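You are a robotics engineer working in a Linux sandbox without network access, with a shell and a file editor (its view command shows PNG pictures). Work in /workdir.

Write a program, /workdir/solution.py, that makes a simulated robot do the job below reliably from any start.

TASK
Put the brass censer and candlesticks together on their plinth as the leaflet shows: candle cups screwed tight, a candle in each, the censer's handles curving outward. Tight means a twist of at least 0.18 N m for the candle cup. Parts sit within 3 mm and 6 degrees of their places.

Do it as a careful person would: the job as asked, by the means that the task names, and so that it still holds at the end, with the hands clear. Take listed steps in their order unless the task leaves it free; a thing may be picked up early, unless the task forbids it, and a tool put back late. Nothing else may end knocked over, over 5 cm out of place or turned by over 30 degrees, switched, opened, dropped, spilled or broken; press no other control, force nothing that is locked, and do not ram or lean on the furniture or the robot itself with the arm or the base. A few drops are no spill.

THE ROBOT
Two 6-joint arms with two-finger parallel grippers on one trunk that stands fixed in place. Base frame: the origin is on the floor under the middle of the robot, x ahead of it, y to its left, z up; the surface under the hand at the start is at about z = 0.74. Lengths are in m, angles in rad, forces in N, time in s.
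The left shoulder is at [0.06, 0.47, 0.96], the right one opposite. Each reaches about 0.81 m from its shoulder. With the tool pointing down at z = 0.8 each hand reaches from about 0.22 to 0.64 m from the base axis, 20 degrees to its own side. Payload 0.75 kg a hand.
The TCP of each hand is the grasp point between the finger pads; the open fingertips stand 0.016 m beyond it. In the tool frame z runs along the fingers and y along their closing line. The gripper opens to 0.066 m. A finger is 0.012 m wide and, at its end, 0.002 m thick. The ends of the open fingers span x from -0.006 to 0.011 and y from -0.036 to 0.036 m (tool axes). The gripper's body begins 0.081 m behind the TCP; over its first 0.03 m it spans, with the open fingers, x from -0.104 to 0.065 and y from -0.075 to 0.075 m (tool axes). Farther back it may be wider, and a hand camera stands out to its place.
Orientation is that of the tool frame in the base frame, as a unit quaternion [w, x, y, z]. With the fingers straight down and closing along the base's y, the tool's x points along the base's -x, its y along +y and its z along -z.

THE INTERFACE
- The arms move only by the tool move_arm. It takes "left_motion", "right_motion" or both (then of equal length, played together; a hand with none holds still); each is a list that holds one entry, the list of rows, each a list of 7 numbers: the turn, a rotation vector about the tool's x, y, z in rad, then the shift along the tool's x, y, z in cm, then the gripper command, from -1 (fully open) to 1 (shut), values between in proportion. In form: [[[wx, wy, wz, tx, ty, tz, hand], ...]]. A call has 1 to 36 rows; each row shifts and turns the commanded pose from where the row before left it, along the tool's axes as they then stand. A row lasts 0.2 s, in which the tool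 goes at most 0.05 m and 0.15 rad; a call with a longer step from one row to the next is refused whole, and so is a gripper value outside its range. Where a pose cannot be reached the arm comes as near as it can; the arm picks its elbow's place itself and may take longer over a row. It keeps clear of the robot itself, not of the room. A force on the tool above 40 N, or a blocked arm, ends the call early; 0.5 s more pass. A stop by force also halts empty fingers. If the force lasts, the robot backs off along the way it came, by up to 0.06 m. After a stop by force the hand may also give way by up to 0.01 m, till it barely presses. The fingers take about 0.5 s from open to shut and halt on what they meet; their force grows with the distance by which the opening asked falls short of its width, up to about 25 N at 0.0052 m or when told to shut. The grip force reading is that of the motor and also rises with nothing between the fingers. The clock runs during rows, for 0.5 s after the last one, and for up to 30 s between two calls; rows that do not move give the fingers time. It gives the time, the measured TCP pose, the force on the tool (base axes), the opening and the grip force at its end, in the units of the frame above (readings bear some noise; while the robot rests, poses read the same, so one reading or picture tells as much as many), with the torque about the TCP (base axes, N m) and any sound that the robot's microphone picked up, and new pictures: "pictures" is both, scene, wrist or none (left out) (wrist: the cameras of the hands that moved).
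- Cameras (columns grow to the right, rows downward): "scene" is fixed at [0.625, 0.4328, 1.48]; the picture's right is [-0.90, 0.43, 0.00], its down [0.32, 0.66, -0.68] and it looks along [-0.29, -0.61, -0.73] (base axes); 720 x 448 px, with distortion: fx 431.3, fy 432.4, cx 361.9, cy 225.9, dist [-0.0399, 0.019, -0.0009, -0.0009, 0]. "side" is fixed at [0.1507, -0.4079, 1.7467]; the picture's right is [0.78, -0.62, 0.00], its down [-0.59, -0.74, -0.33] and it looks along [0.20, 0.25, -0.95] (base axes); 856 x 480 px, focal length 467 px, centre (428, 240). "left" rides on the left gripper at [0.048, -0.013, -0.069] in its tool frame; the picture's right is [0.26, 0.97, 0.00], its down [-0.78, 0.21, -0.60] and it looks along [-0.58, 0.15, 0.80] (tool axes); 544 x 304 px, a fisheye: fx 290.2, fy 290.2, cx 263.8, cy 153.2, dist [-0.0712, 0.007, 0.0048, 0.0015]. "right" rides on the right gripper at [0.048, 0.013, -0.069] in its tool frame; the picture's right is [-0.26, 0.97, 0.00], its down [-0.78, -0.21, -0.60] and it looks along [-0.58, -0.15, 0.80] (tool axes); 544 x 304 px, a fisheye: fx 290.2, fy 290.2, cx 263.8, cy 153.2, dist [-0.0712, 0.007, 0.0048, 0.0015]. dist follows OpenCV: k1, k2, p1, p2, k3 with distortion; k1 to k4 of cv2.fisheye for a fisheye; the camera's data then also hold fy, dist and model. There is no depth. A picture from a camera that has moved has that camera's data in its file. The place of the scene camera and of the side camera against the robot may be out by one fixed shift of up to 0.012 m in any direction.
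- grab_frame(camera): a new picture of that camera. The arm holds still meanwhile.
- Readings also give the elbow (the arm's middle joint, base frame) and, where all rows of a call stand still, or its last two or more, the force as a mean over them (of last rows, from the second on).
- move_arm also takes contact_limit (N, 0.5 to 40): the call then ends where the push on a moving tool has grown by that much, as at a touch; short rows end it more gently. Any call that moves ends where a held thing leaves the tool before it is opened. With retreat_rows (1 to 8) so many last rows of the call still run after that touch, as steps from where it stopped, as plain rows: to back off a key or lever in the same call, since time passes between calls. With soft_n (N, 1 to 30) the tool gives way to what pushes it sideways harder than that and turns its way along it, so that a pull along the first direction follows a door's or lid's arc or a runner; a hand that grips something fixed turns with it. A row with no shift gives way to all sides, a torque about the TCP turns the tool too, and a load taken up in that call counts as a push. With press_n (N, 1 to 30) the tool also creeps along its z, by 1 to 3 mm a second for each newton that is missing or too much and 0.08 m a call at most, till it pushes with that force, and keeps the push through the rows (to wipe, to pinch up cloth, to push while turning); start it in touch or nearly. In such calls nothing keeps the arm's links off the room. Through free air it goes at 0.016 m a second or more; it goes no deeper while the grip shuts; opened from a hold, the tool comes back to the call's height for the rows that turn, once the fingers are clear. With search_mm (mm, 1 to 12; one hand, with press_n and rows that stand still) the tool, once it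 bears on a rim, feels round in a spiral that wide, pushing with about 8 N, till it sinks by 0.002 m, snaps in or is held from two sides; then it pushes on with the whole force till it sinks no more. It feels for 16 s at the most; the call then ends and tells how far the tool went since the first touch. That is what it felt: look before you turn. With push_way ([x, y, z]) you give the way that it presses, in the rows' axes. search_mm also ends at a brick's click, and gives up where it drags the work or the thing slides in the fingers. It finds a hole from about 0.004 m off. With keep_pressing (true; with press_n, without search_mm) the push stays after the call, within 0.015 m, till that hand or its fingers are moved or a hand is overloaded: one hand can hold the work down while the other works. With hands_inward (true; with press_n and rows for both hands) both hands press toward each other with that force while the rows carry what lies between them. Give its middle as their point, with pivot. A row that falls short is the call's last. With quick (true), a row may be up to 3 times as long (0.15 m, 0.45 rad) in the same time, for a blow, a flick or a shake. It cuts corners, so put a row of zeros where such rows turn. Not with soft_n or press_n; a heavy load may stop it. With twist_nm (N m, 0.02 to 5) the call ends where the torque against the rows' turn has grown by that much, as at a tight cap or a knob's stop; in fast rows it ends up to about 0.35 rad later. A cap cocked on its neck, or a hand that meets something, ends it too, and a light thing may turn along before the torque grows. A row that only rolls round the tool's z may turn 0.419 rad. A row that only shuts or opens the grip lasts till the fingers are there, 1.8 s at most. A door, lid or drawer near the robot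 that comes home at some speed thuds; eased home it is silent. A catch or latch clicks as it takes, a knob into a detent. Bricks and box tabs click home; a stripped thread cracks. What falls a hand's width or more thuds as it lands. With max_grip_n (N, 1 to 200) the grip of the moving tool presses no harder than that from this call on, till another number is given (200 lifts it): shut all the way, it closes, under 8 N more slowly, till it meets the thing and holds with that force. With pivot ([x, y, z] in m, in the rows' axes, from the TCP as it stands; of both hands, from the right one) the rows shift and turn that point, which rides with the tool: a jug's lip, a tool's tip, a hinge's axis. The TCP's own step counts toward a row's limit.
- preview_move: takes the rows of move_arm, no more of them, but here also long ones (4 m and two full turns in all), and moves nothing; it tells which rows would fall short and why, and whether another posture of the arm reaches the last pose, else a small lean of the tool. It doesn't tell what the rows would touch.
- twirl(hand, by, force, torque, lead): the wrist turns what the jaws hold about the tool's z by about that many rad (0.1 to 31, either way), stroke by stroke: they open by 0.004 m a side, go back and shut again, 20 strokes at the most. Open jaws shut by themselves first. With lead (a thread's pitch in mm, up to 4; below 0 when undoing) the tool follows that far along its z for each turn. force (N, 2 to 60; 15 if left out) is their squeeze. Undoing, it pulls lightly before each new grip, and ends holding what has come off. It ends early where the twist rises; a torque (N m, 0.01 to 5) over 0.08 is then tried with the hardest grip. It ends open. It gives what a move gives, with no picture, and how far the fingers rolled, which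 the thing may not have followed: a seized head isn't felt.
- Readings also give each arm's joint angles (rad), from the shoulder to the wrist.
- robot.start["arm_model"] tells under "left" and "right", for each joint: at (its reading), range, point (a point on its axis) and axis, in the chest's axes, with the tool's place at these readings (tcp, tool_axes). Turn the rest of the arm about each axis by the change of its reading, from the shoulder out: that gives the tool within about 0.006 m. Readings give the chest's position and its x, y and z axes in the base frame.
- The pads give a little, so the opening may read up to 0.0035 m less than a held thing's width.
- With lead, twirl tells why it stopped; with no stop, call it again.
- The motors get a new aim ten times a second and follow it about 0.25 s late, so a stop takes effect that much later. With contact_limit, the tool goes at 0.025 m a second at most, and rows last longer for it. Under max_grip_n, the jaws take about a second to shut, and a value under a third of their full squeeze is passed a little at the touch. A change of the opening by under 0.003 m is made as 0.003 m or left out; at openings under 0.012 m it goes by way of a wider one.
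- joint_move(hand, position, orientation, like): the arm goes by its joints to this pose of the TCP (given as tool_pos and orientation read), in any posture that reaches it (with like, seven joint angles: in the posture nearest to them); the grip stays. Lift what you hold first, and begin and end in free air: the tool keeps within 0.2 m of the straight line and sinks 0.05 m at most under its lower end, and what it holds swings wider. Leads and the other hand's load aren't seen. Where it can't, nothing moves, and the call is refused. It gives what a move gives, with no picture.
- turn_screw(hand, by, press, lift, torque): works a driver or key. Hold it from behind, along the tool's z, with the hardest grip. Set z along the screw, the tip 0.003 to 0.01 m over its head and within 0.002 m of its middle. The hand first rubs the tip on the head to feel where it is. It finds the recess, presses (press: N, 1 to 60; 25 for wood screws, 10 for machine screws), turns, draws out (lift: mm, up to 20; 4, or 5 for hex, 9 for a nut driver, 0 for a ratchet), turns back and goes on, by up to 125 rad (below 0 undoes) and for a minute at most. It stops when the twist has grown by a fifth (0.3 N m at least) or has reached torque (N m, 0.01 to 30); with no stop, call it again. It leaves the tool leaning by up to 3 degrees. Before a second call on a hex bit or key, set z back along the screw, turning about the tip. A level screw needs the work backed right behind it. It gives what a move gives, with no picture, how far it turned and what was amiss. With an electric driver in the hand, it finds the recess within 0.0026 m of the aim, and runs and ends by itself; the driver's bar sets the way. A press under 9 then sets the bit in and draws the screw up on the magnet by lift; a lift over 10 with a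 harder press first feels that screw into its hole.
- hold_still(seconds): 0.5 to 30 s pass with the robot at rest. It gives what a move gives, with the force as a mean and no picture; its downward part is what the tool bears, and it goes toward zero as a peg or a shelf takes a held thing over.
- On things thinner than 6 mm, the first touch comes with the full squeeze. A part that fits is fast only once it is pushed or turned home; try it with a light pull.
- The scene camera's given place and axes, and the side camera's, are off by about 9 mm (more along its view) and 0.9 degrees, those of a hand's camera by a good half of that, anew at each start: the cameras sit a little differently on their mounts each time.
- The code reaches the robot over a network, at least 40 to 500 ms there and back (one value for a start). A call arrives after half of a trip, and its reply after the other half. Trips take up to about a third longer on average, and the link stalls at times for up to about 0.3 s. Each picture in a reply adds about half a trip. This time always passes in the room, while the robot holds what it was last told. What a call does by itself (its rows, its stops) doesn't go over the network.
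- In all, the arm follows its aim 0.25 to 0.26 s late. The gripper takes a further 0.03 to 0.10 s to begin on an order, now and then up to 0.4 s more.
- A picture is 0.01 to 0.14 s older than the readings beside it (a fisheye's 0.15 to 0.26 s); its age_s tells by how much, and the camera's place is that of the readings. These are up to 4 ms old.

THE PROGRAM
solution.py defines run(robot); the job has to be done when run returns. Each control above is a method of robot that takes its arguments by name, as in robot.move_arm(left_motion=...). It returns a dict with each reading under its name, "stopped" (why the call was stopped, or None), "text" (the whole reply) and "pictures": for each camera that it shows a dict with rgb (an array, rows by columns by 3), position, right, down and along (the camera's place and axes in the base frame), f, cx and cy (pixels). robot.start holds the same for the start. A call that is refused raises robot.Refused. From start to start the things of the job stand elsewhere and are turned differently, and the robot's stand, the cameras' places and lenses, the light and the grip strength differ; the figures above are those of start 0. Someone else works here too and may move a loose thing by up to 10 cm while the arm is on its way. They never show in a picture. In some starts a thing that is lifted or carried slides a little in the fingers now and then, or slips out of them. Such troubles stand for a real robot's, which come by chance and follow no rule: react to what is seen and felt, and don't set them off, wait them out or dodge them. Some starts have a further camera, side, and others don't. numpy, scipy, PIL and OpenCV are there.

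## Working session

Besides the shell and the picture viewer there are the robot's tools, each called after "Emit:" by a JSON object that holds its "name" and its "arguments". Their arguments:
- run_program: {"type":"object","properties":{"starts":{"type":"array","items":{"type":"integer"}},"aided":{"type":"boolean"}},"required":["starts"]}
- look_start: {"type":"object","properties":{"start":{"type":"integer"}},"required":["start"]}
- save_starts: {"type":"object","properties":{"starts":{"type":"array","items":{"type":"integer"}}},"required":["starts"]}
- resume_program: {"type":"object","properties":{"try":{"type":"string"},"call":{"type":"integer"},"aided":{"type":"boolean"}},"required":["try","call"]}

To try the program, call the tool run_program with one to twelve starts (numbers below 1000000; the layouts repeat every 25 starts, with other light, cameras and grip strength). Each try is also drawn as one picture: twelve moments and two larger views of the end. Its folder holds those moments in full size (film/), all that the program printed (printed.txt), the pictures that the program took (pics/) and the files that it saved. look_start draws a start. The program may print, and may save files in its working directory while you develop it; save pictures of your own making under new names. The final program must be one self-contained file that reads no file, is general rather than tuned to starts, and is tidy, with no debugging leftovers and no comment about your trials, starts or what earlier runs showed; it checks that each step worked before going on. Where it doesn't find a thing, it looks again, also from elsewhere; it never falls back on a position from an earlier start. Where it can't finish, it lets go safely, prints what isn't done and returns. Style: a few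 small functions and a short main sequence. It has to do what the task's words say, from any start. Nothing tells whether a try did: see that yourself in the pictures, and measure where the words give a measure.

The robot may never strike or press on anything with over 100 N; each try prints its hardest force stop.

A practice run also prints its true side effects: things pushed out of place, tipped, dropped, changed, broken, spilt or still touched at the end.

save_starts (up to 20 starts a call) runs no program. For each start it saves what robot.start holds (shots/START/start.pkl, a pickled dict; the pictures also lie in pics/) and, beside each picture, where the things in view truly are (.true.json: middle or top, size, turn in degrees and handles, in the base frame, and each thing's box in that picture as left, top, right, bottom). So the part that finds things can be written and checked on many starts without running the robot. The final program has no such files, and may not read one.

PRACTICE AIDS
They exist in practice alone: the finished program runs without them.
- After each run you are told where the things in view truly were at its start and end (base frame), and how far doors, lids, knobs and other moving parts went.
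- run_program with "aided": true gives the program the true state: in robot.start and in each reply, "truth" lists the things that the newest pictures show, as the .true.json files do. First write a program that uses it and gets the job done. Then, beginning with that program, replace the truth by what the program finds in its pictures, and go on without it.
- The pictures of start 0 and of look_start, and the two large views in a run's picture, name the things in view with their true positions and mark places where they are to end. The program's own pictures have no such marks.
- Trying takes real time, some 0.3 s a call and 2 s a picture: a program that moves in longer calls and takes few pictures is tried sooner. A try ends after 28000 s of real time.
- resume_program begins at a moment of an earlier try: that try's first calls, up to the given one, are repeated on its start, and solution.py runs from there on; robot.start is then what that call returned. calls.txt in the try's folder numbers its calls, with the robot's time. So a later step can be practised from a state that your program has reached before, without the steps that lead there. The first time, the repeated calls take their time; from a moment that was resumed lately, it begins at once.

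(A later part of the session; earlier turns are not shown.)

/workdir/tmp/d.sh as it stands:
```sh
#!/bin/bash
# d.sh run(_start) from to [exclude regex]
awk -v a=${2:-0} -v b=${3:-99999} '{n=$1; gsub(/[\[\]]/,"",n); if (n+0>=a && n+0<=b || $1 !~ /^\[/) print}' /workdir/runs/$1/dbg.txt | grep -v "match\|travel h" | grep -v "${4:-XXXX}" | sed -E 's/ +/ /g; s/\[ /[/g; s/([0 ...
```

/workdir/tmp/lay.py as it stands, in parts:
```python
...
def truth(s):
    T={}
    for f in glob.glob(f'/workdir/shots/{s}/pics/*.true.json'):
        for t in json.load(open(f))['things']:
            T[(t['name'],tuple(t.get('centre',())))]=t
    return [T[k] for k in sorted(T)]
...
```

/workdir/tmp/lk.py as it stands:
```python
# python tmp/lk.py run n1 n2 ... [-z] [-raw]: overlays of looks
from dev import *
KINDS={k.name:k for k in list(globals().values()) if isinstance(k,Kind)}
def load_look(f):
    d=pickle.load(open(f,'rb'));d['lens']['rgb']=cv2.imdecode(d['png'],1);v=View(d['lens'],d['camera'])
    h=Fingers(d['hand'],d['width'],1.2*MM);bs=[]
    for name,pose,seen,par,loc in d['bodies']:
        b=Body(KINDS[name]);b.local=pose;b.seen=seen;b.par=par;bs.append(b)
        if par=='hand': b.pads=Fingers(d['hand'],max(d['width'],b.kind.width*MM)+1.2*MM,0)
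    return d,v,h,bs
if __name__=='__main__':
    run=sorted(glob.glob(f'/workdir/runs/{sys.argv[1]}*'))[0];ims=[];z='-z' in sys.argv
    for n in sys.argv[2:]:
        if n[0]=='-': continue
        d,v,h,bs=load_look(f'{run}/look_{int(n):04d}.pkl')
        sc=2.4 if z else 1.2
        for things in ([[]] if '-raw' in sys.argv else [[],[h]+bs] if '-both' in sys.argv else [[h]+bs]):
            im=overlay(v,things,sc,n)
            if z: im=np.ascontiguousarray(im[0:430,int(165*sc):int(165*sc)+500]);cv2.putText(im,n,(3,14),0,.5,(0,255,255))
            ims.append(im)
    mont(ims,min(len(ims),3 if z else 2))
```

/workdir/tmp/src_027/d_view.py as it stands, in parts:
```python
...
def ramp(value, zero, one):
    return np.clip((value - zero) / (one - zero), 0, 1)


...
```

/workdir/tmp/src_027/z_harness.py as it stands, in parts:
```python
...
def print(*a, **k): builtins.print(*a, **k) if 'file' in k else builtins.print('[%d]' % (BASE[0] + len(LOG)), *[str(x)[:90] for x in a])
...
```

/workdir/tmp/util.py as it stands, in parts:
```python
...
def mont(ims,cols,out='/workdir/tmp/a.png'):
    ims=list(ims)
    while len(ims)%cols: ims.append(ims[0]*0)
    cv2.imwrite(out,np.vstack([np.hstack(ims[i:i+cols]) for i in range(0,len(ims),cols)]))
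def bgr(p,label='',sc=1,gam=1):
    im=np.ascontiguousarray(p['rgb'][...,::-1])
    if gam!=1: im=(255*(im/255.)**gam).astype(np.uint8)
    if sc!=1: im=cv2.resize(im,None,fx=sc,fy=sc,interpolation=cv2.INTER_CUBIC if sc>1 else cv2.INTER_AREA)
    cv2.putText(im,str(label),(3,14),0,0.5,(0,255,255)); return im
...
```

```bash
cd /workdir; grep -n "finial\|fini" runs/027_start133/dbg.txt | head -60 | cut -c1-200; echo; sed -n 1,90p runs/027_start133/dbg.txt | cut -c1-160
```

```text
40:[77] match finial [ 638.42 -427.02] 0.63
46:[89] look r [ 0.1 -0.3 -0.8  0.  -0.1  0.2] fini!28/0
118:[179] look r [-1.   2.2 -0.6  0.1  0.1 -0.2] pede+71/79 fini!22/0
119:[181] look r [ 0.3  0.4 -0.1 -0.   0.2  0. ] pede+76/71 fini!24/0
120:[183] look r [0.  0.2 0.2 0.  0.  0. ] plin+84/96 pede+75/69 fini!24/0
121:[185] look r [ 0.2 -0.3  0.1  0.  -0.  -0.1] plin+84/96 pede+75/74 fini!23/0
134:[198] look r [-0.1 -0.2 -0.2 -0.   0.1 -0. ] plin+85/99 pede+76/74 fini!23/0
135:[200] look r [ 0.3  0.   0.   0.1 -0.1 -0. ] plin+85/99 pede+76/72 fini!24/0
148:[214] look r [ 0.1  0.1 -0.  -0.   0.   0.1] pede+77/67 fini!22/0
283:[379] look r [ 0.3  0.3 -0.2 -0.2 -0.1  0.1] bowl+81/97 fini!30/4 hand+79/84
300:[401] look r [ 0.1  0.6 -0.4 -0.  -0.1 -0.1] lid+73/76 bowl+80/96 fini!34/8 hand+82/93
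301:[403] look r [ 0.5 -0.2  0.3 -0.1  0.1  0.1] lid+75/82 bowl+71/86 fini!40/23 hand+76/93 hand+77/95
302:[405] look r [-0.1 -0.1 -0.1  0.   0.1 -0. ] lid+73/76 bowl+75/87 fini!39/24 hand+71/95 hand+77/94
303:[407] look r [ 0.1  0.1 -0.  -0.  -0.  -0. ] lid+73/73 bowl+73/87 fini!32/5 hand+76/90 hand+78/95
315:[418] look r [ 0.2  0.4  0.1 -0.   0.1 -0. ] lid+69/71 bowl+72/86 fini!20/0 hand+73/98 hand+79/95
318:[422] look r [-0.1 -0.1 -0.6 -0.  -0.1  0. ] lid+71/82 bowl+72/98 fini!27/0 hand+74/96 hand+76/93
320:[422] state saved finial
321:[422] plan finial cost 0.3 0 0 lid
323:[426] MOVED finial [25.97 11.66 -0.67  0.66  0.78  1.68] 36 67 28
325:[428] look r [0. 0. 0. 0. 0. 0.] fini!23/0
326:[430] look r [0. 0. 0. 0. 0. 0.] fini!23/0
327:[430] TROUBLE the finial is not where it was
328:[430] state saved finial
339:[451] examined finial [ 705.6  -430.21] merit 40 [ 701.52 -430.69  770.34] lean 44
348:[469] examined finial [ 710.78 -369.05] merit 49 [ 708.82 -380.47  773.74] lean 32
357:[487] examined finial [ 701.42 -485.13] merit 47 [ 708.49 -481.    770.06] lean 25
368:[509] examined finial [ 718.44 -413.57] merit 49 [ 703.28 -430.26  787.33] lean 163
369:[509] tip right finial cost 25.2 (34, 35, 125, array([ 0.34, -0.63,  0.76]))
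371:[513] look r [-0.3  2.1 -3.3 -0.   0.6 -0. ] fini+63/45
372:[515] look r [ 0.3  0.2 -0.7 -0.2  0.1 -0. ] fini+68/62
373:[517] MOVED finial [10.47 -0.94 -0.15  0.33 -1.36  8.38] 76 60 35
374:[517] look r [-0.1  0.   0.2 -0.   0.2 -0. ] fini+60/50
375:[519] look r [0. 0. 0. 0. 0. 0.] fini!39/11
377:[521] look r [0. 0. 0. 0. 0. 0.] fini!35/10
385:[528] look r [0. 0. 0. 0. 0. 0.] fini!29/12
393:[534] TROUBLE the finial is not between the fingers
394:[535] state saved finial
405:[556] examined finial [ 760.   -435.93] merit 48 [ 753.73 -432.27  769.73] lean 28
406:[556] plan finial cost 2.4 35 7 lid
408:[561] look r [ 0.4  0.2 -1.6 -0.2  0.  -0. ] fini+82/61
409:[563] look r [ 1.3 -0.1 -1.5  0.   0.2  0.1] fini+78/55
410:[565] look r [-0.6  0.2 -0.7 -0.   0.   0. ] fini+72/56
411:[567] look r [-0.3  0.2 -0.3 -0.1  0.1  0. ] fini+62/45
417:[571] TROUBLE the finial is not between the fingers
418:[572] state saved finial
429:[593] examined finial [ 782.47 -438.35] merit 52 [ 767.05 -435.72  768.26] lean 23
430:[593] plan finial cost 4.3 43 21 lid
432:[598] look r [-0.2  0.5 -0.7 -0.1 -0.1 -0.1] fini+80/68
433:[600] look r [ 2.4 -0.8 -1.2 -0.1 -0.   0. ] fini+80/61
434:[602] stays finial [-5.74 -0.48 -0.17  0.2  -1.52 -7.62] 23 57 57
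435:[602] look r [ 2.6 -0.1  1.7  0.1  0.6  0.2] fini+56/43
436:[604] look r [0. 0. 0. 0. 0. 0.] fini!46/32
441:[607] TROUBLE the finial is not between the fingers
442:[608] state saved finial
453:[631] examined finial [ 784.7  -439.77] merit 53 [ 768.59 -439.01  766.99] lean 15
454:[631] plan finial cost 4.6 45 30 lid
457:[638] look r [ 0.1 -0.7  0.  -0.2  0.1 -0. ] fini+80/68
458:[640] look r [-2.1 -0.4  0.4  0.1 -0.1  0. ] fini+56/28
459:[642] look r [0. 0. 0. 0. 0. 0.] fini!20/10
461:[644] look r [0. 0. 0. 0. 0. 0.] fini!20/10

[0] travel height 0.970
[6] travel height 0.970
[10] travel height 0.971
[14] tuned left [ 0.26  1.38 -1.94  0.    0.59  0.25] 1.0
[14] travel height 0.971
[17] travel height 0.986
[22] travel height 0.972
[26] travel height 0.970
[30] tuned right [1.09 3.33 0.42 0.   0.29 0.26] 1.0
[30] travel height 0.970
[33] travel height 0.970
[37] look r [0. 0. 0. 0. 0. 0.] 
[37] match plinth [ 398.42 -258.57] 0.82
[37] match plinth [ 397.39 -260.31] 0.82
[37] travel height 0.970
[41] look r [-2.  -1.6  1.2 -0.6 -0.3  0.9] 
[41] travel height 0.971
[46] look r [0. 0. 0. 0. 0. 0.] 
[46] match pedestal [ 270.24 -501.47] 0.69
[46] match pedestal [ 270.66 -499.69] 0.69
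[46] match bowl [ 333.23 -621.86] 0.75
[46] match bowl [ 333.34 -622.19] 0.75
[46] match lid [ 436.49 -617.11] 0.82
[46] match handle rack [ 391.01 -479.42] 0.68
[46] match handle rack [ 391.5  -479.26] 0.68
[46] travel height 0.972
[51] look r [-2.2 -3.4  0.2 -0.2 -0.9  0.3] 
[51] travel height 0.970
[55] look r [ 0.7 -1.   0.4 -0.1 -0.2 -0.3] 
[55] travel height 0.972
[60] look r [-0.8 -0.6  0.5 -0.1 -0.1 -0. ] 
[60] travel height 0.970
[64] look r [-0.6  1.   1.7  0.  -0.3 -0.1] 
[64] travel height 0.972
[69] look r [-0.5 -0.7 -0.2 -0.1  0.  -0.1] 
[69] travel height 0.970
[73] look r [-0.1 -0.2 -0.5 -0.   0.  -0. ] 
[73] travel height 0.970
[77] look r [-0.3 -0.2  0.6 -0.  -0.   0.1] 
[77] match finial [ 638.42 -427.02] 0.63
[77] travel height 0.972
[81] look r [-2.9  0.4  0.  -0.  -0.4 -0.1] 
[81] travel height 0.970
[85] look r [ 1.8 -0.4  0.7  0.  -0.1 -0.2] 
[85] travel height 0.971
[89] look r [ 0.1 -0.3 -0.8  0.  -0.1  0.2] fini!28/0
[89] recognise handle [0.09 0.81]
[89] recognise handle [0.07 0.81]
[89] travel height 0.970
[93] travel height 0.970
[97] look l [-22.6  -2.    3.8   1.6  -4.8  -1.2] 
[97] match stem [436.44 -10.68] 0.8
[97] match drip pan [341.96  12.48] 0.77
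[97] match candle cup [420.8   45.07] 0.72
[97] match candle cup [434.21  -9.25] 0.49
[97] match candle cup [448.39 -15.3 ] 0.49
[97] match candle rack [485.46  72.77] 0.67
[97] match candle rack [485.69  71.41] 0.67
[97] travel height 0.970
[101] look l [ 0.7 -1.6  1.8 -0.7 -0.5 -0.1] 
[101] match candlestick foot [258.7  120.62] 0.45
[101] match candlestick foot [258.23 120.54] 0.51
[101] match stem [431.46 148.53] 0.68
[101] match stem [435.37  -9.69] 0.8
[101] match drip pan [341.54 122.98] 0.71
[101] match candle cup [418.56  94.07] 0.79
[101] match candle cup [428.56 147.47] 0.53
[101] match candle cup [445.94 157.75] 0.55
[101] travel height 0.973
[105] look l [-3.   1.7 -0.9  0.4 -0.2 -0.2] 
[105] travel height 0.970
[109] look l [-0.3  7.5  1.6  0.   0.2 -0.8] 
[109] travel height 0.974
[113] look l [ 1.2  4.  -7.   0.2  0.4  0.2] 
[113] match candlestick foot [261.12 122.22] 0.72
[113] match candlestick foot [261.35 121.64] 0.72
[113] travel height 0.973
[118] look l [-0.3 -0.4 -2.3  0.2 -0.   0.5] 
[118] travel height 0.970
[123] look l [-1.5 -1.3  2.2 -0.1 -0.3 -0.1] 
[123] match candlestick foot [263.15  10.77] 0.73
[123] match candlestick foot [263.24  11.3 ] 0.73
[123] travel height 0.971
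[127] look l [-1.4 -0.5 -0.1  0.3 -0.2  0.1] 
[127] travel height 0.971
[131] look l [-0.2  2.2 -0.1 -0.2 -0.2 -0.3] 
[131] travel height 0.972
[135] look l [-1.3  0.6 -0.3  0.  -0.3  0.2] 
[135] travel height 0.964
[139] look l [-1.8 -0.5 -1.6  0.4 -0.  -0.3] 
```

```bash
cd /workdir; cat tmp/ov.py tmp/ex.py tmp/dev.py; ls runs/027_start133 | head -40
```

```text
from lk import *
ims=[]
for a in sys.argv[1:]:
  r,ns=a.split(':');run=sorted(glob.glob(f'/workdir/runs/{r}*'))[0];fs=sorted(glob.glob(run+'/look_*.pkl'))
  for n in ns.split(','):
    f=[f for f in fs if int(f[-8:-4])<=int(n)][-1];d,v,h,bs=load_look(f);ims.append(overlay(v,[h]+bs,.9,f[-8:-4]))
mont(ims,3)
# python ex.py [run:call]...: replays examine() offline for the 'examined' lines
from st import *
import re,os
def cases(pat):
    for f in sorted(glob.glob(f'/workdir/runs/{pat}*/dbg.txt')):
        run=os.path.dirname(f);ns=[int(x[-8:-4]) for x in sorted(glob.glob(run+'/look_*.pkl'))]
        for l in open(f):
            if m:=re.match(r'\[(\d+)\] examined (.*?) \[(.*?)\] merit (\d+) .*lean (\d+)',l):
                n=int(m[1]);yield os.path.basename(run),n,[x for x in ns if x<=n][-4:],m[2],np.r_[np.array(m[3].split(),float)*MM,TRAY+.01],m[4],m[5]
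def one(c):
    run,n,ns,name,place,merit_,lean_=c;V,kind,B=case(run,ns,name)
    A=attitudes(V,kind,B,place)[:12];R=sorted([fit_views(V,kind,B,p) for p in A],key=lambda r:-r[0]);o=[]
    for m,p in R:
        t='%d/%d°/%d'%(m*100,lean(p)/DEG,(apply(p,kind.shape.dots)[:,2].min()-TABLE)/MM)
        if all(abs(lean(p)-q)>.15 for _,q in o): o.append((t,lean(p)))
    return '%s:%d %s (%s/%s) '%(run.replace('start',''),n,name.split()[-1],merit_,lean_)+' '.join(t for t,_ in o[:4]),(V,kind,B,R)
if __name__=='__main__':
    from multiprocessing import Pool
    C=[c for pat in sys.argv[1:] for c in cases(pat.split(':')[0]) if ':' not in pat or c[1]==int(pat.split(':')[1])]
    def txt(c): return one(c)[0]
    for t in Pool(os.cpu_count()).imap(txt,C): print(t)
import sys,pickle,json,glob,time; sys.path.insert(0,'/workdir/tmp')
from util import *
for f in sorted(glob.glob('/workdir/src/[a-y]_*.py')): exec(compile(open(f).read(),f,'exec'))
np.set_printoptions(suppress=True,linewidth=220,precision=2)
from lay import truth
U=np.array([1e3,1e3,1e3,57.3,57.3,57.3])
def overlay(view,things,sc=2,label='',gam=.7):
    im=bgr(view.lens,label,sc,gam)
    for b in things:
        if not isinstance(b,Body): continue
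        try: t=Trace(view,b.kind,b.pose,[getattr(b,'pads',o) if isinstance(o,Fingers) else o for o in things if o is not b])
        except Exception as e: continue
        col={True:(0,255,0),False:(0,0,255),None:(255,0,255)}[b.seen]
        for q,r in zip((t.pixels+.5)*sc-.5,t.rim): cv2.circle(im,(int(round(q[0])),int(round(q[1]))),1 if sc>1.7 else 0,col if r else (255,160,0),-1)
    return im
VERB=[0]
def dbg(*a):
    if VERB[0]: print('   ',*a)
bare.npz
calls.txt
dbg.txt
film
film.png
log.pkl
look_0037.pkl
look_0041.pkl
look_0046.pkl
look_0051.pkl
look_0055.pkl
look_0060.pkl
look_0064.pkl
look_0069.pkl
look_0073.pkl
look_0077.pkl
look_0081.pkl
look_0085.pkl
look_0089.pkl
look_0097.pkl
look_0101.pkl
look_0105.pkl
look_0109.pkl
look_0113.pkl
look_0118.pkl
look_0123.pkl
look_0127.pkl
look_0131.pkl
look_0135.pkl
look_0139.pkl
look_0144.pkl
look_0148.pkl
look_0152.pkl
look_0159.pkl
look_0161.pkl
look_0163.pkl
look_0165.pkl
look_0172.pkl
look_0174.pkl
look_0179.pkl
```

```bash
cd /workdir/tmp; python ov.py 027_start133:46,51,55,60,64,69,73,77,81,85,89,426
```

```text
(no output)
```

View /workdir/tmp/a.png

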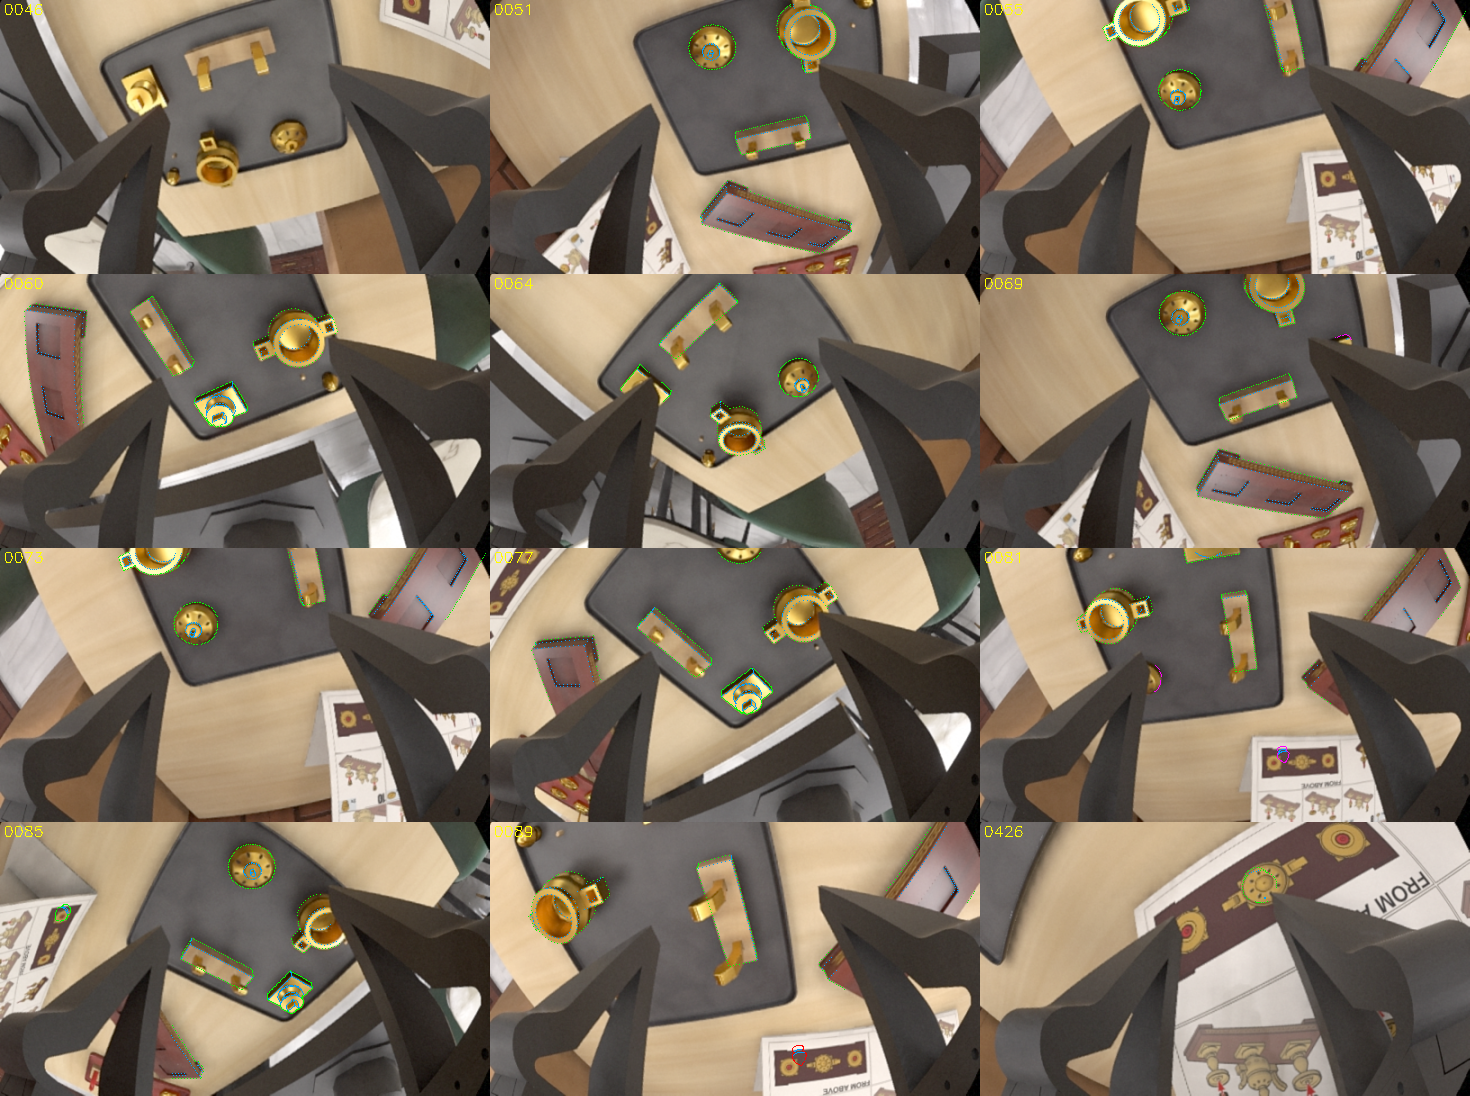

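```bash
cd /workdir/tmp; cat lay.py; cat lk.py; cat st.py; python - <<'E'
from lay import truth
import numpy as np
t=truth(8)
print(t if not isinstance(t,dict) else {k:v for k,v in t.items()})
E
```

```text
import json,glob,pickle,numpy as np,cv2
def truth(s):
    T={}
    for f in glob.glob(f'/workdir/shots/{s}/pics/*.true.json'):
        for t in json.load(open(f))['things']:
            T[(t['name'],tuple(t.get('centre',())))]=t
    return [T[k] for k in sorted(T)]
if __name__=='__main__':
  ims=[]
  for s in range(25):
    d=pickle.load(open(f'/workdir/shots/{s}/start.pkl','rb'))
    T=truth(s)
    print(s,' '.join(f"{t['name'].split()[-1][:4]}({t['centre'][0]:.3f},{t['centre'][1]:.3f},{t['yaw']:.0f})" for t in T if t['name'].split()[-1] in('plinth','bowl','lid','pedestal','finial','cup','handle')), T[-1]['foot_top_z'], d['left_tool_pos'],d['right_tool_pos'],d['chest position'])
    im=np.full((250,550,3),255,np.uint8)
    P=lambda x,y:(int((0.35-y)*500),int((0.68-x)*500))
    for t in T:
        a=np.radians(t['yaw']);R=np.array([[np.cos(a),-np.sin(a)],[np.sin(a),np.cos(a)]])
        c=np.array([[1,1],[1,-1],[-1,-1],[-1,1]])*np.array(t['size'][:2])/2@R.T+t['centre'][:2]
        cv2.polylines(im,[np.int32([P(*p) for p in c])],True,(0,0,0))
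        cv2.putText(im,t['name'].split()[-1][:3],P(*t['centre'][:2]),0,0.35,(0,0,255))
    cv2.putText(im,str(s),(5,15),0,0.5,(255,0,0)); im[0]=0; im[:,0]=0
    ims.append(im)
  ims+= [ims[0]*0]*2
  cv2.imwrite('/workdir/tmp/a.png',np.vstack([np.hstack(ims[i*3:i*3+3]) for i in range(9)]))
  print(set((t['name'],tuple(t['size'])) for s in range(40) for t in truth(s)))
# python tmp/lk.py run n1 n2 ... [-z] [-raw]: overlays of looks
from dev import *
KINDS={k.name:k for k in list(globals().values()) if isinstance(k,Kind)}
def load_look(f):
    d=pickle.load(open(f,'rb'));d['lens']['rgb']=cv2.imdecode(d['png'],1);v=View(d['lens'],d['camera'])
    h=Fingers(d['hand'],d['width'],1.2*MM);bs=[]
    for name,pose,seen,par,loc in d['bodies']:
        b=Body(KINDS[name]);b.local=pose;b.seen=seen;b.par=par;bs.append(b)
        if par=='hand': b.pads=Fingers(d['hand'],max(d['width'],b.kind.width*MM)+1.2*MM,0)
    return d,v,h,bs
if __name__=='__main__':
    run=sorted(glob.glob(f'/workdir/runs/{sys.argv[1]}*'))[0];ims=[];z='-z' in sys.argv
    for n in sys.argv[2:]:
        if n[0]=='-': continue
        d,v,h,bs=load_look(f'{run}/look_{int(n):04d}.pkl')
        sc=2.4 if z else 1.2
        for things in ([[]] if '-raw' in sys.argv else [[],[h]+bs] if '-both' in sys.argv else [[h]+bs]):
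            im=overlay(v,things,sc,n)
            if z: im=np.ascontiguousarray(im[0:430,int(165*sc):int(165*sc)+500]);cv2.putText(im,n,(3,14),0,.5,(0,255,255))
            ims.append(im)
    mont(ims,min(len(ims),3 if z else 2))
from lk import *
def case(run,ns,name,drop_last=True):
    run=sorted(glob.glob(f'/workdir/runs/{run}*'))[0];V=[]
    for n in ns:
        d,v,h,bs=load_look(f'{run}/look_{n:04d}.pkl');v.fingers=h;V.append(v)
        if n==ns[0]: B=bs
    return V,KINDS[name],B
def show(V,kind,B,pose,label=''):
    ims=[]
    for v in V:
        P=apply(pose,kind.shape.middle);c=v.project(P[None])[0];w=290*kind.shape.size*.6/length(P-v.eye);n=250;sc=n/2/w
        M=np.array([[sc,0,n/2-sc*c[0]],[0,sc,n/2-sc*c[1]]]);im=cv2.warpAffine(bgr(v.lens,'',1,.7),M,(n,n),flags=cv2.INTER_CUBIC)
        t=Trace(v,kind,pose,[v.fingers]+B)
        for q,r in zip(t.pixels@M[:,:2].T+M[:,2],t.rim): cv2.circle(im,(int(q[0]),int(q[1])),1,(0,255,0) if r else (255,160,0),-1)
        cv2.putText(im,label,(3,14),0,.5,(0,255,255));ims.append(im)
    return ims
if __name__=='__main__':
  ims=[]
  for a in sys.argv[1:]:
    run,ns,name=a.split(':');V,kind,B=case(run,list(map(int,ns.split(','))),name)
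    P=[patches(v,kind,B,((.17,.72),(-.78,.36))) for v in V];print([np.round(np.array(p)[:,:2]*1e3).tolist() if p else [] for p in P])
    t=time.time();A=attitudes(V,kind,B,P[0][0]);t1=time.time()
    R=[fit_views(V,kind,B,p) for p in A[:10]];print('t',t1-t,time.time()-t1)
    for (m,p),q in zip(R,A): print('  %.2f'%m,apply(p,kind.shape.middle)*1e3,p[:3,2],p[:3,0] if kind.period else '','low %.1f'%(apply(p,kind.shape.dots)[:,2].min()*1e3))
    m,p=max(R,key=lambda r:r[0]);ims+=show(V,kind,B,p,'%.2f'%m)
  mont(ims,6)
[{'name': 'candle cup', 'centre': [0.435, 0.085, 0.758], 'size': [0.026, 0.026, 0.029], 'yaw': -90.0, 'tilt': 0, 'foot_top_z': [0.744, 0.773], 'box': [318, 92, 347, 125]}, {'name': 'candlestick foot', 'centre': [0.275, 0.005, 0.796], 'size': [0.05, 0.05, 0.104], 'yaw': -90.0, 'tilt': 0, 'foot_top_z': [0.744, 0.848], 'box': [266, -88, 344, -24]}, {'name': 'candlestick foot', 'centre': [0.275, 0.115, 0.796], 'size': [0.05, 0.05, 0.104], 'yaw': -90.0, 'tilt': 0, 'foot_top_z': [0.744, 0.848], 'box': [365, -54, 470, 28]}, {'name': 'candlestick stem', 'centre': [0.45, -0.02, 0.772], 'size': [0.028, 0.028, 0.056], 'yaw': -90.0, 'tilt': 0, 'foot_top_z': [0.744, 0.8], 'box': [219, 83, 248, 131]}, {'name': 'candlestick stem', 'centre': [0.45, 0.14, 0.772], 'size': [0.028, 0.028, 0.056], 'yaw': -90.0, 'tilt': 0, 'foot_top_z': [0.744, 0.8], 'box': [355, 113, 387, 156]}, {'name': 'censer bowl', 'centre': [0.337, -0.63, 0.769], 'size': [0.094, 0.06, 0.05], 'yaw': 88.0, 'tilt': 0, 'foot_top_z': [0.744, 0.794]}, {'name': 'censer handle', 'centre': [0.37, -0.498, 0.776], 'size': [0.023, 0.012, 0.059], 'yaw': -90.0, 'tilt': 2, 'foot_top_z': [0.746, 0.806]}, {'name': 'censer handle', 'centre': [0.43, -0.498, 0.776], 'size': [0.023, 0.012, 0.059], 'yaw': -90.0, 'tilt': 2, 'foot_top_z':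 [0.746, 0.806]}, {'name': 'censer lid', 'centre': [0.441, -0.631, 0.765], 'size': [0.053, 0.053, 0.042], 'yaw': 93.0, 'tilt': 0, 'foot_top_z': [0.744, 0.786]}, {'name': 'censer pedestal', 'centre': [0.28, -0.505, 0.767], 'size': [0.058, 0.044, 0.046], 'yaw': -90.0, 'tilt': 0, 'foot_top_z': [0.744, 0.79]}, {'name': 'drip pan', 'centre': [0.358, 0.005, 0.75], 'size': [0.058, 0.058, 0.012], 'yaw': -90.0, 'tilt': 0, 'foot_top_z': [0.744, 0.756], 'box': [246, -8, 310, 51]}, {'name': 'drip pan', 'centre': [0.358, 0.115, 0.75], 'size': [0.058, 0.058, 0.012], 'yaw': -90.0, 'tilt': 0, 'foot_top_z': [0.744, 0.756], 'box': [349, 20, 409, 80]}, {'name': 'lotus bud finial', 'centre': [0.253, -0.652, 0.76], 'size': [0.021, 0.021, 0.032], 'yaw': -80.0, 'tilt': 0, 'foot_top_z': [0.744, 0.776]}, {'name': 'red candle', 'centre': [0.498, 0.03, 0.777], 'size': [0.016, 0.016, 0.06], 'yaw': -90.0, 'tilt': 0, 'foot_top_z': [0.747, 0.807], 'box': [262, 137, 278, 177]}, {'name': 'red candle', 'centre': [0.498, 0.09, 0.777], 'size': [0.016, 0.016, 0.06], 'yaw': -90.0, 'tilt': 0, 'foot_top_z': [0.747, 0.807], 'box': [310, 145, 330, 184]}, {'name': 'rosewood plinth', 'centre': [0.417, -0.262, 0.753], 'size': [0.314, 0.112, 0.026], 'yaw': -45.0, 'tilt': 0, 'foot_top_z': [0.74, 0.766], 'box': [-15, -101, 185, 143]}]
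```

```bash
cd /workdir/tmp; python - <<'E'
from lay import truth
import numpy as np,collections
R=collections.defaultdict(list)
for s in range(25):
    T=truth(s);o=[]
    for t in T:
        n=t['name'].split()[-1];R[n].append(t['centre'][:2])
        if n in('finial','lid','bowl','pedestal'): o.append('%s(%.0f,%.0f)'%(n[:3],t['centre'][0]*1e3,t['centre'][1]*1e3))
    print(s,' '.join(o))
for n,v in R.items(): print(n,np.min(v,0),np.max(v,0))
E
cd /workdir; for d in runs/02[067]_*; do echo -n "$d: "; awk '/state saved/{exit} /look r/{n++} /match finial/{printf "%s%s ",$1,$NF} END{print " looks",n}' $d/dbg.txt; done
```

```text
0 bow(390,-549) lid(473,-543) ped(325,-451) fin(319,-612)
1 bow(349,-600) lid(471,-627) ped(279,-505) fin(292,-597)
2 bow(391,-556) lid(493,-561) ped(346,-469) fin(296,-526)
3 bow(358,-620) lid(503,-525) ped(364,-465) fin(485,-620)
4 bow(387,-558) lid(512,-597) ped(322,-459) fin(324,-616)
5 bow(350,-550) lid(456,-598) ped(280,-455) fin(272,-609)
6 bow(400,-550) lid(484,-550) ped(323,-501) fin(520,-450)
7 bow(391,-652) lid(466,-564) ped(280,-505) fin(294,-601)
8 bow(337,-630) lid(441,-631) ped(280,-505) fin(253,-652)
9 bow(385,-552) lid(466,-568) ped(341,-453) fin(317,-619)
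10 bow(372,-621) lid(532,-599) ped(368,-474) fin(517,-504)
11 bow(340,-611) lid(466,-593) ped(272,-515) fin(277,-615)
12 bow(394,-618) lid(525,-486) ped(315,-516) fin(518,-621)
13 bow(402,-586) lid(492,-549) ped(297,-459) fin(291,-558)
14 bow(400,-550) lid(492,-524) ped(330,-455) fin(307,-600)
15 bow(395,-598) lid(505,-561) ped(335,-465) fin(313,-559)
16 bow(400,-550) lid(484,-589) ped(330,-455) fin(337,-612)
17 bow(396,-586) lid(507,-523) ped(334,-464) fin(301,-560)
18 bow(367,-632) lid(455,-600) ped(280,-505) fin(455,-666)
19 bow(398,-566) lid(505,-550) ped(529,-468) fin(304,-530)
20 bow(350,-600) lid(445,-570) ped(280,-505) fin(285,-643)
21 bow(384,-553) lid(496,-604) ped(306,-502) fin(304,-595)
22 bow(406,-586) lid(507,-553) ped(329,-464) fin(327,-600)
23 bow(348,-569) lid(445,-564) ped(283,-471) fin(335,-490)
24 bow(385,-563) lid(464,-521) ped(299,-472) fin(290,-623)
cup [0.435 0.085] [0.535 0.15 ]
foot [0.275 0.005] [0.375 0.191]
stem [ 0.45 -0.02] [0.55  0.205]
bowl [ 0.337 -0.652] [ 0.406 -0.549]
handle [ 0.362 -0.511] [ 0.517 -0.448]
lid [ 0.441 -0.631] [ 0.532 -0.486]
pedestal [ 0.272 -0.516] [ 0.529 -0.451]
pan [0.358 0.005] [0.458 0.184]
finial [ 0.253 -0.666] [ 0.52 -0.45]
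candle [0.498 0.03 ] [0.598 0.155]
plinth [ 0.339 -0.264] [ 0.519 -0.175]
runs/020_start102: [44]0.68  looks 7
runs/020_start104: [45]0.53 [50]0.77 [50]0.49  looks 7
runs/020_start105: [50]0.83  looks 7
runs/020_start106: [50]0.7  looks 9
runs/020_start107: [44]0.59  looks 7
runs/020_start108: [51]0.48 [60]0.68  looks 8
runs/020_start109: [50]0.82 [50]0.48  looks 7
runs/020_start111: [50]0.65  looks 8
runs/020_start112: [52]0.76  looks 8
runs/020_start113: [46]0.52 [60]0.68  looks 8
runs/020_start114: [45]0.62  looks 6
runs/020_start115: [64]0.58 [64]0.46 [69]0.72  looks 11
runs/026_start116: [45]0.64  looks 6
runs/026_start117: [58]0.8  looks 8
runs/026_start118: [46]0.49 [51]0.53 [51]0.49 [55]0.64 [55]0.46 [64]0.64 [64]0.45 [64]0.51  looks 10
runs/026_start119: [99]0.72 [99]0.46  looks 24
runs/026_start120: [50]0.63 [54]0.58 [59]0.66 [63]0.46 [80]0.71 [80]0.5  looks 15
runs/026_start121: [46]0.56 [51]0.7 [51]0.52 [51]0.46  looks 9
runs/026_start122: [45]0.58  looks 6
runs/026_start123: [45]0.61  looks 7
runs/027_start124: [50]0.83  looks 7
runs/027_start125: [46]0.55 [51]0.77  looks 7
runs/027_start126: [46]0.57 [51]0.61 [51]0.51  looks 7
runs/027_start127: [45]0.49 [45]0.49 [50]0.49 [59]0.75  looks 8
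runs/027_start128: [45]0.45 [50]0.66  looks 6
runs/027_start129: [48]0.54 [53]0.69  looks 7
runs/027_start130: [49]0.8  looks 7
runs/027_start131: [77]0.73 [77]0.47  looks 12
runs/027_start132: [44]0.65  looks 7
runs/027_start133: [77]0.63  looks 13
```

```bash
cd /workdir/tmp; cat util.py | head -40; cat > paper.py <<'E'
from lk import *
import os
def paper_of(colour):
    red, green, blue = np.moveaxis(colour + 4, -1, 0)
    warm, yellow = np.log(red / green), np.log(green / blue)
    wood = ramp(yellow, 0.12, 0.25) * ramp(warm, 0.55, 0.4)
    table = np.percentile(green[wood > 0.9], 70) if (wood > 0.9).any() else 1
    return ramp(yellow, 0.2, 0.14) * ramp(warm, 0.2, 0.14) * ramp(green / np.float32(table), 0.8, 0.9), table
ims=[]
runs=sorted(glob.glob('/workdir/runs/02[067]_*'))
for run in runs[int(sys.argv[1]):int(sys.argv[2])]:
    fs=sorted(glob.glob(run+'/look_*.pkl'))
    for f in fs[2:4]:
        d,v,h,bs=load_look(f);p,t=paper_of(v.colour)
        im=bgr(v.lens,run[-3:]+' %d'%t,1,1);im[p>.5]=(im[p>.5]*[1,1,.3]).astype(np.uint8);ims.append(cv2.resize(im,None,fx=.55,fy=.55,interpolation=cv2.INTER_AREA))
mont(ims,6)
E
python paper.py 0 30
```

```text
import pickle,cv2,numpy as np
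def mont(ims,cols,out='/workdir/tmp/a.png'):
    ims=list(ims)
    while len(ims)%cols: ims.append(ims[0]*0)
    cv2.imwrite(out,np.vstack([np.hstack(ims[i:i+cols]) for i in range(0,len(ims),cols)]))
def bgr(p,label='',sc=1,gam=1):
    im=np.ascontiguousarray(p['rgb'][...,::-1])
    if gam!=1: im=(255*(im/255.)**gam).astype(np.uint8)
    if sc!=1: im=cv2.resize(im,None,fx=sc,fy=sc,interpolation=cv2.INTER_CUBIC if sc>1 else cv2.INTER_AREA)
    cv2.putText(im,str(label),(3,14),0,0.5,(0,255,255)); return im
def crop(p,cx,cy,w=70,sc=5,gam=0.7,label=''):
    im=cv2.getRectSubPix(np.ascontiguousarray(p['rgb'][...,::-1]),(2*w,2*w),(cx-.5,cy-.5))
    im=(255*(im/255.)**gam).astype(np.uint8)
    im=cv2.resize(im,(400,400),interpolation=cv2.INTER_CUBIC)
    cv2.putText(im,str(label),(3,14),0,0.5,(0,255,255)); return im
def proj(p,X):
    R=np.array([p['right'],p['down'],p['along']]);c=(X-p['position'])@R.T
    r=np.hypot(c[:,0],c[:,1]);th=np.arctan2(r,c[:,2]);k=p['dist']
    d=th*(1+k[0]*th**2+k[1]*th**4+k[2]*th**6+k[3]*th**8)
    return c[:,:2]*(d/r)[:,None]*[p['f'],p['fy']]+[p['cx'],p['cy']]
def ortho(p,c,half=0.04,n=400,gam=.7,label='',hz=None):
    c=np.array(c,float);d=c-p['position'];d[2]=0;d/=np.linalg.norm(d);e=np.array([d[1],-d[0],0])
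    a,b=np.meshgrid(np.linspace(-half,half,n),np.linspace(2*half-.01,-.01,n))
    X=c+a.reshape(-1,1)*e+b.reshape(-1,1)*[0,0,1]
    u=proj(p,X).astype(np.float32).reshape(n,n,2)
    im=cv2.remap(np.ascontiguousarray(p['rgb'][...,::-1]),u[...,0],u[...,1],cv2.INTER_CUBIC)
    im=(255*(im/255.)**gam).astype(np.uint8);s=n/(2*half*100)
    for i in np.arange(0,2*half*100+1):
        for j in np.arange(0,2*half*100+1): cv2.circle(im,(int(i*s),int(j*s)),1,(255,255,0),-1)
    cv2.putText(im,str(label),(3,14),0,0.5,(0,255,255)); return im
```

View /workdir/tmp/a.png

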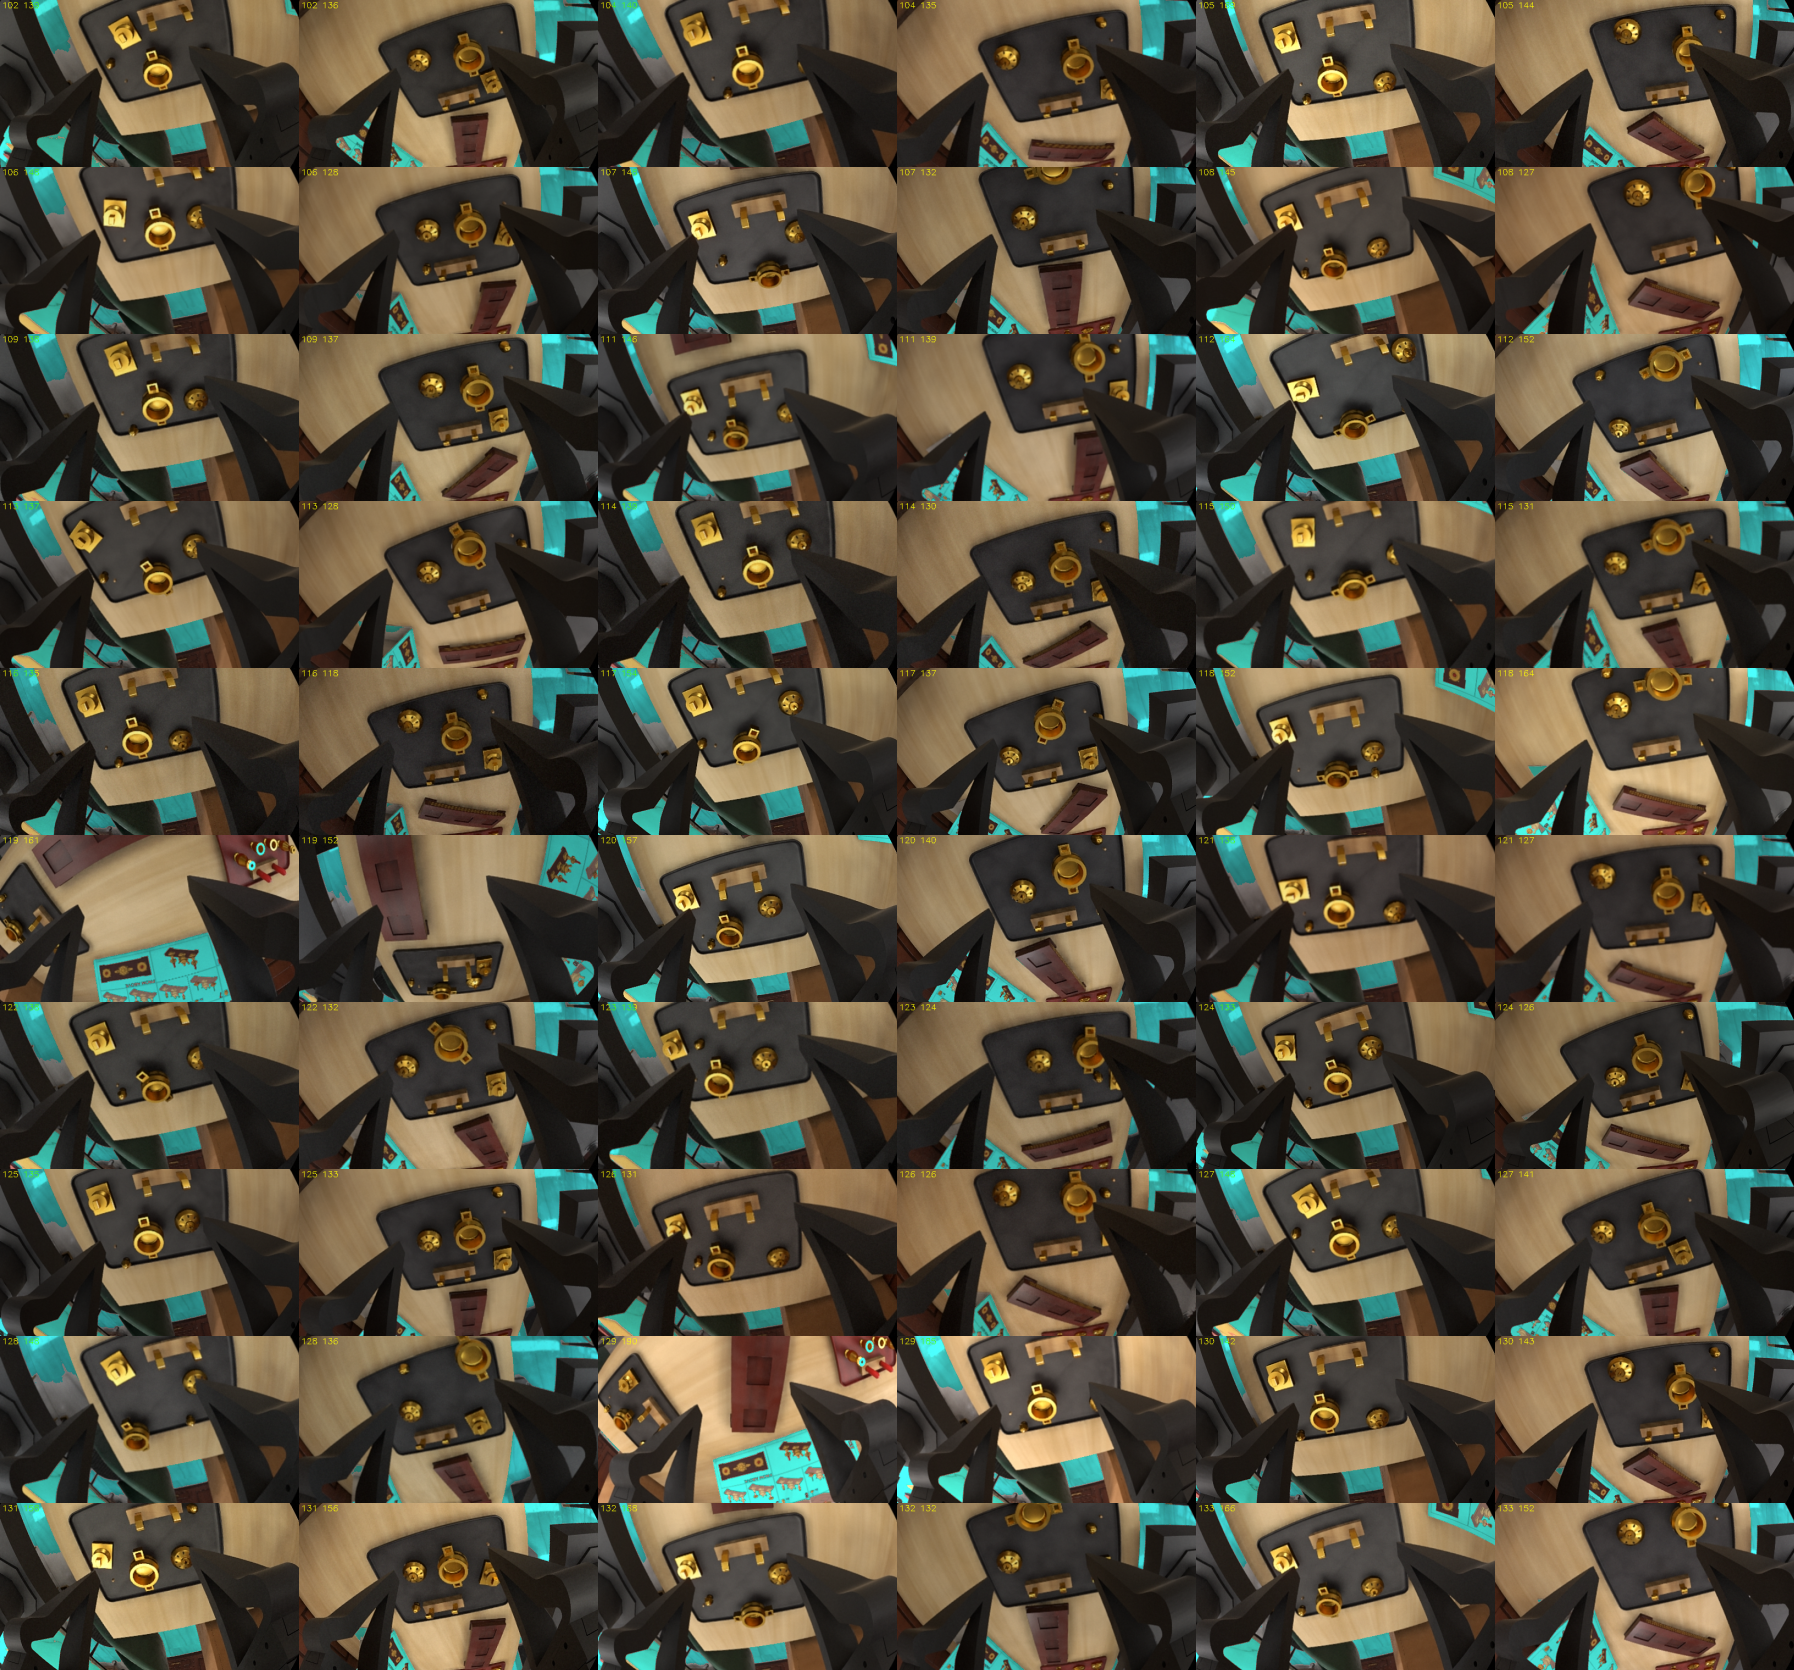

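```bash
cd /workdir; for d in runs/02[067]_*; do echo -n "${d##*_}: "; awk '/state saved/{exit} /look r/{n++} /look l/{m++} /match plinth/{printf "%s%s ",$1,$NF} /forget/{printf "F:%s%s ",$1,$3} END{print " looks",n,m}' $d/dbg.txt; done | cut -c1-150; tmp/d.sh 027_start129 440 520 "line\|down"
```

```text
start102: [36]0.59 [36]0.59  looks 7 9
start104: [36]0.64 [36]0.65  looks 7 13
start105: [37]0.69 [37]0.69  looks 7 9
start106: [36]0.62 [36]0.62  looks 9 9
start107: [36]0.69 [36]0.69 [36]0.69  looks 7 10
start108: [37]0.8 [37]0.81  looks 8 14
start109: [37]0.65 [37]0.65  looks 7 9
start111: [37]0.67 [37]0.67  looks 8 12
start112: [37]0.74 [37]0.73 [37]0.75  looks 8 8
start113: [36]0.71  looks 8 9
start114: [37]0.72 [37]0.72 [37]0.47  looks 6 9
start115: [37]0.63 [37]0.63  looks 11 9
start116: [37]0.77 [37]0.77  looks 6 7
start117: [36]0.75 [36]0.75  looks 8 9
start118: [37]0.82 [37]0.82 [37]0.52  looks 10 10
start119: [36]0.5 [36]0.5 [48]0.5 [48]0.5 [52]0.55 [52]0.55 [56]0.46 [64]0.5 [64]0.5 [69]0.5 [73]0.53 [73]0.52 [81]0.45 [81]0.45 [176]0.5 [176]0.51 [1
start120: [37]0.76 [37]0.75  looks 15 19
start121: [37]0.65 [37]0.65  looks 9 7
start122: [36]0.63 [36]0.63  looks 6 8
start123: [36]0.74  looks 7 9
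start124: [37]0.66 [37]0.66 F:[80]candlestick  looks 7 10
start125: [37]0.61 [37]0.61  looks 7 9
start126: [37]0.78 [37]0.78 [37]0.49  looks 7 16
start127: [37]0.6 [37]0.6  looks 8 8
start128: [36]0.65 [36]0.62  looks 6 9
start129: [40]0.69 [40]0.69 F:[73]stem  looks 7 7
start130: [36]0.63 [36]0.63 [36]0.47 F:[75]stem  looks 7 9
start131: [37]0.73 [37]0.73  looks 12 9
start132: [36]0.72 [36]0.72  looks 7 11
start133: [37]0.82 [37]0.82  looks 13 14
[445] look r [0. 0. 0. 0. 0. 0.] 
[449] look r [0. 0. 0. 0. 0. 0.] 
[453] look r [1. -2.5 -1.5 -0.4 0.4 -0.3] 
[457] look r [-0. -1. -0.8 -0.3 0.1 -0. ] 
[461] look r [-2.6 -2.3 -0.8 0.6 0.1 -0.1] 
[461] examined finial [343.2 -554.0] merit 65 [339.2 -572.8 752.5] lean 90
[461] plan finial cost 2.1 3 90 lid
[465] look r [-0.8 0.8 -0.2 -0.2 0.1 -0.1] fini+65/94
[467] look r [-0.1 0.1 -0.2 -0.1 0. 0. ] fini+64/96
[469] look r [-0.1 -0.9 -1.5 -0. 0. 0.1] fini+68/92
[471] look r [-0.1 -0. -0.5 -0. 0. 0.1] fini+65/95
[471] pick off [-0.9 -0.4 -0.5]
[473] closed 18.7 28.0
[474] look r [0. 0. 0. 0. 0. 0.] fini+62/86
[476] look r [0. 0. 0. 0. 0. 0.] fini+73/81
[476] in hand True [0.9 -0.1 -1.9 -0.2 1.5 1.9] 18.7
[482] look r [3.2 -1.4 0.7 0.3 0.9 0.3] fini+75/79
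[482] TROUBLE the lid is not where it was
[488] stays finial [-0.1 -2.6 -1.1 -0.0 0. -0.1] 19 76 75
[488] look r [0. 0. 0. 0. 0. 0.] fini+75/91
[490] look r [0. 0. 0. 0. 0. 0.] fini+75/80
[492] look r [0. 0. 0. 0. 0. 0.] fini+70/74
[499] look r [0. 0. 0. 0. 0. 0.] fini+66/74
[499] lowered finial 0 [-0.4 -1.1 4.1 0.6 0.8 0.2]
[501] look r [1.8 1. 0.2 -0.1 -0. 0.1] fini+66/81
[503] look r [0.1 0.6 0.2 -0. -0. -0. ] fini+74/88
[503] state saved finial
[503] plan finial cost 1.8 18 70 lid
[508] look r [0.3 0.3 -0. 0.1 -0. 0. ] fini+74/94
[510] look r [-0.3 -0.6 -0.3 0.1 -0. -0. ] fini+75/84
[512] look r [-0.2 -1.2 -1. 0.2 0. -0. ] fini+77/46
[514] look r [-0.1 -0.5 0.6 0.2 -0. 0. ] fini+78/49
[517] pick off [1.9 0.4 2.3]
[519] closed 18.7 27.7
[520] look r [0. 0. 0. 0. 0. 0.] fini+73/74
```

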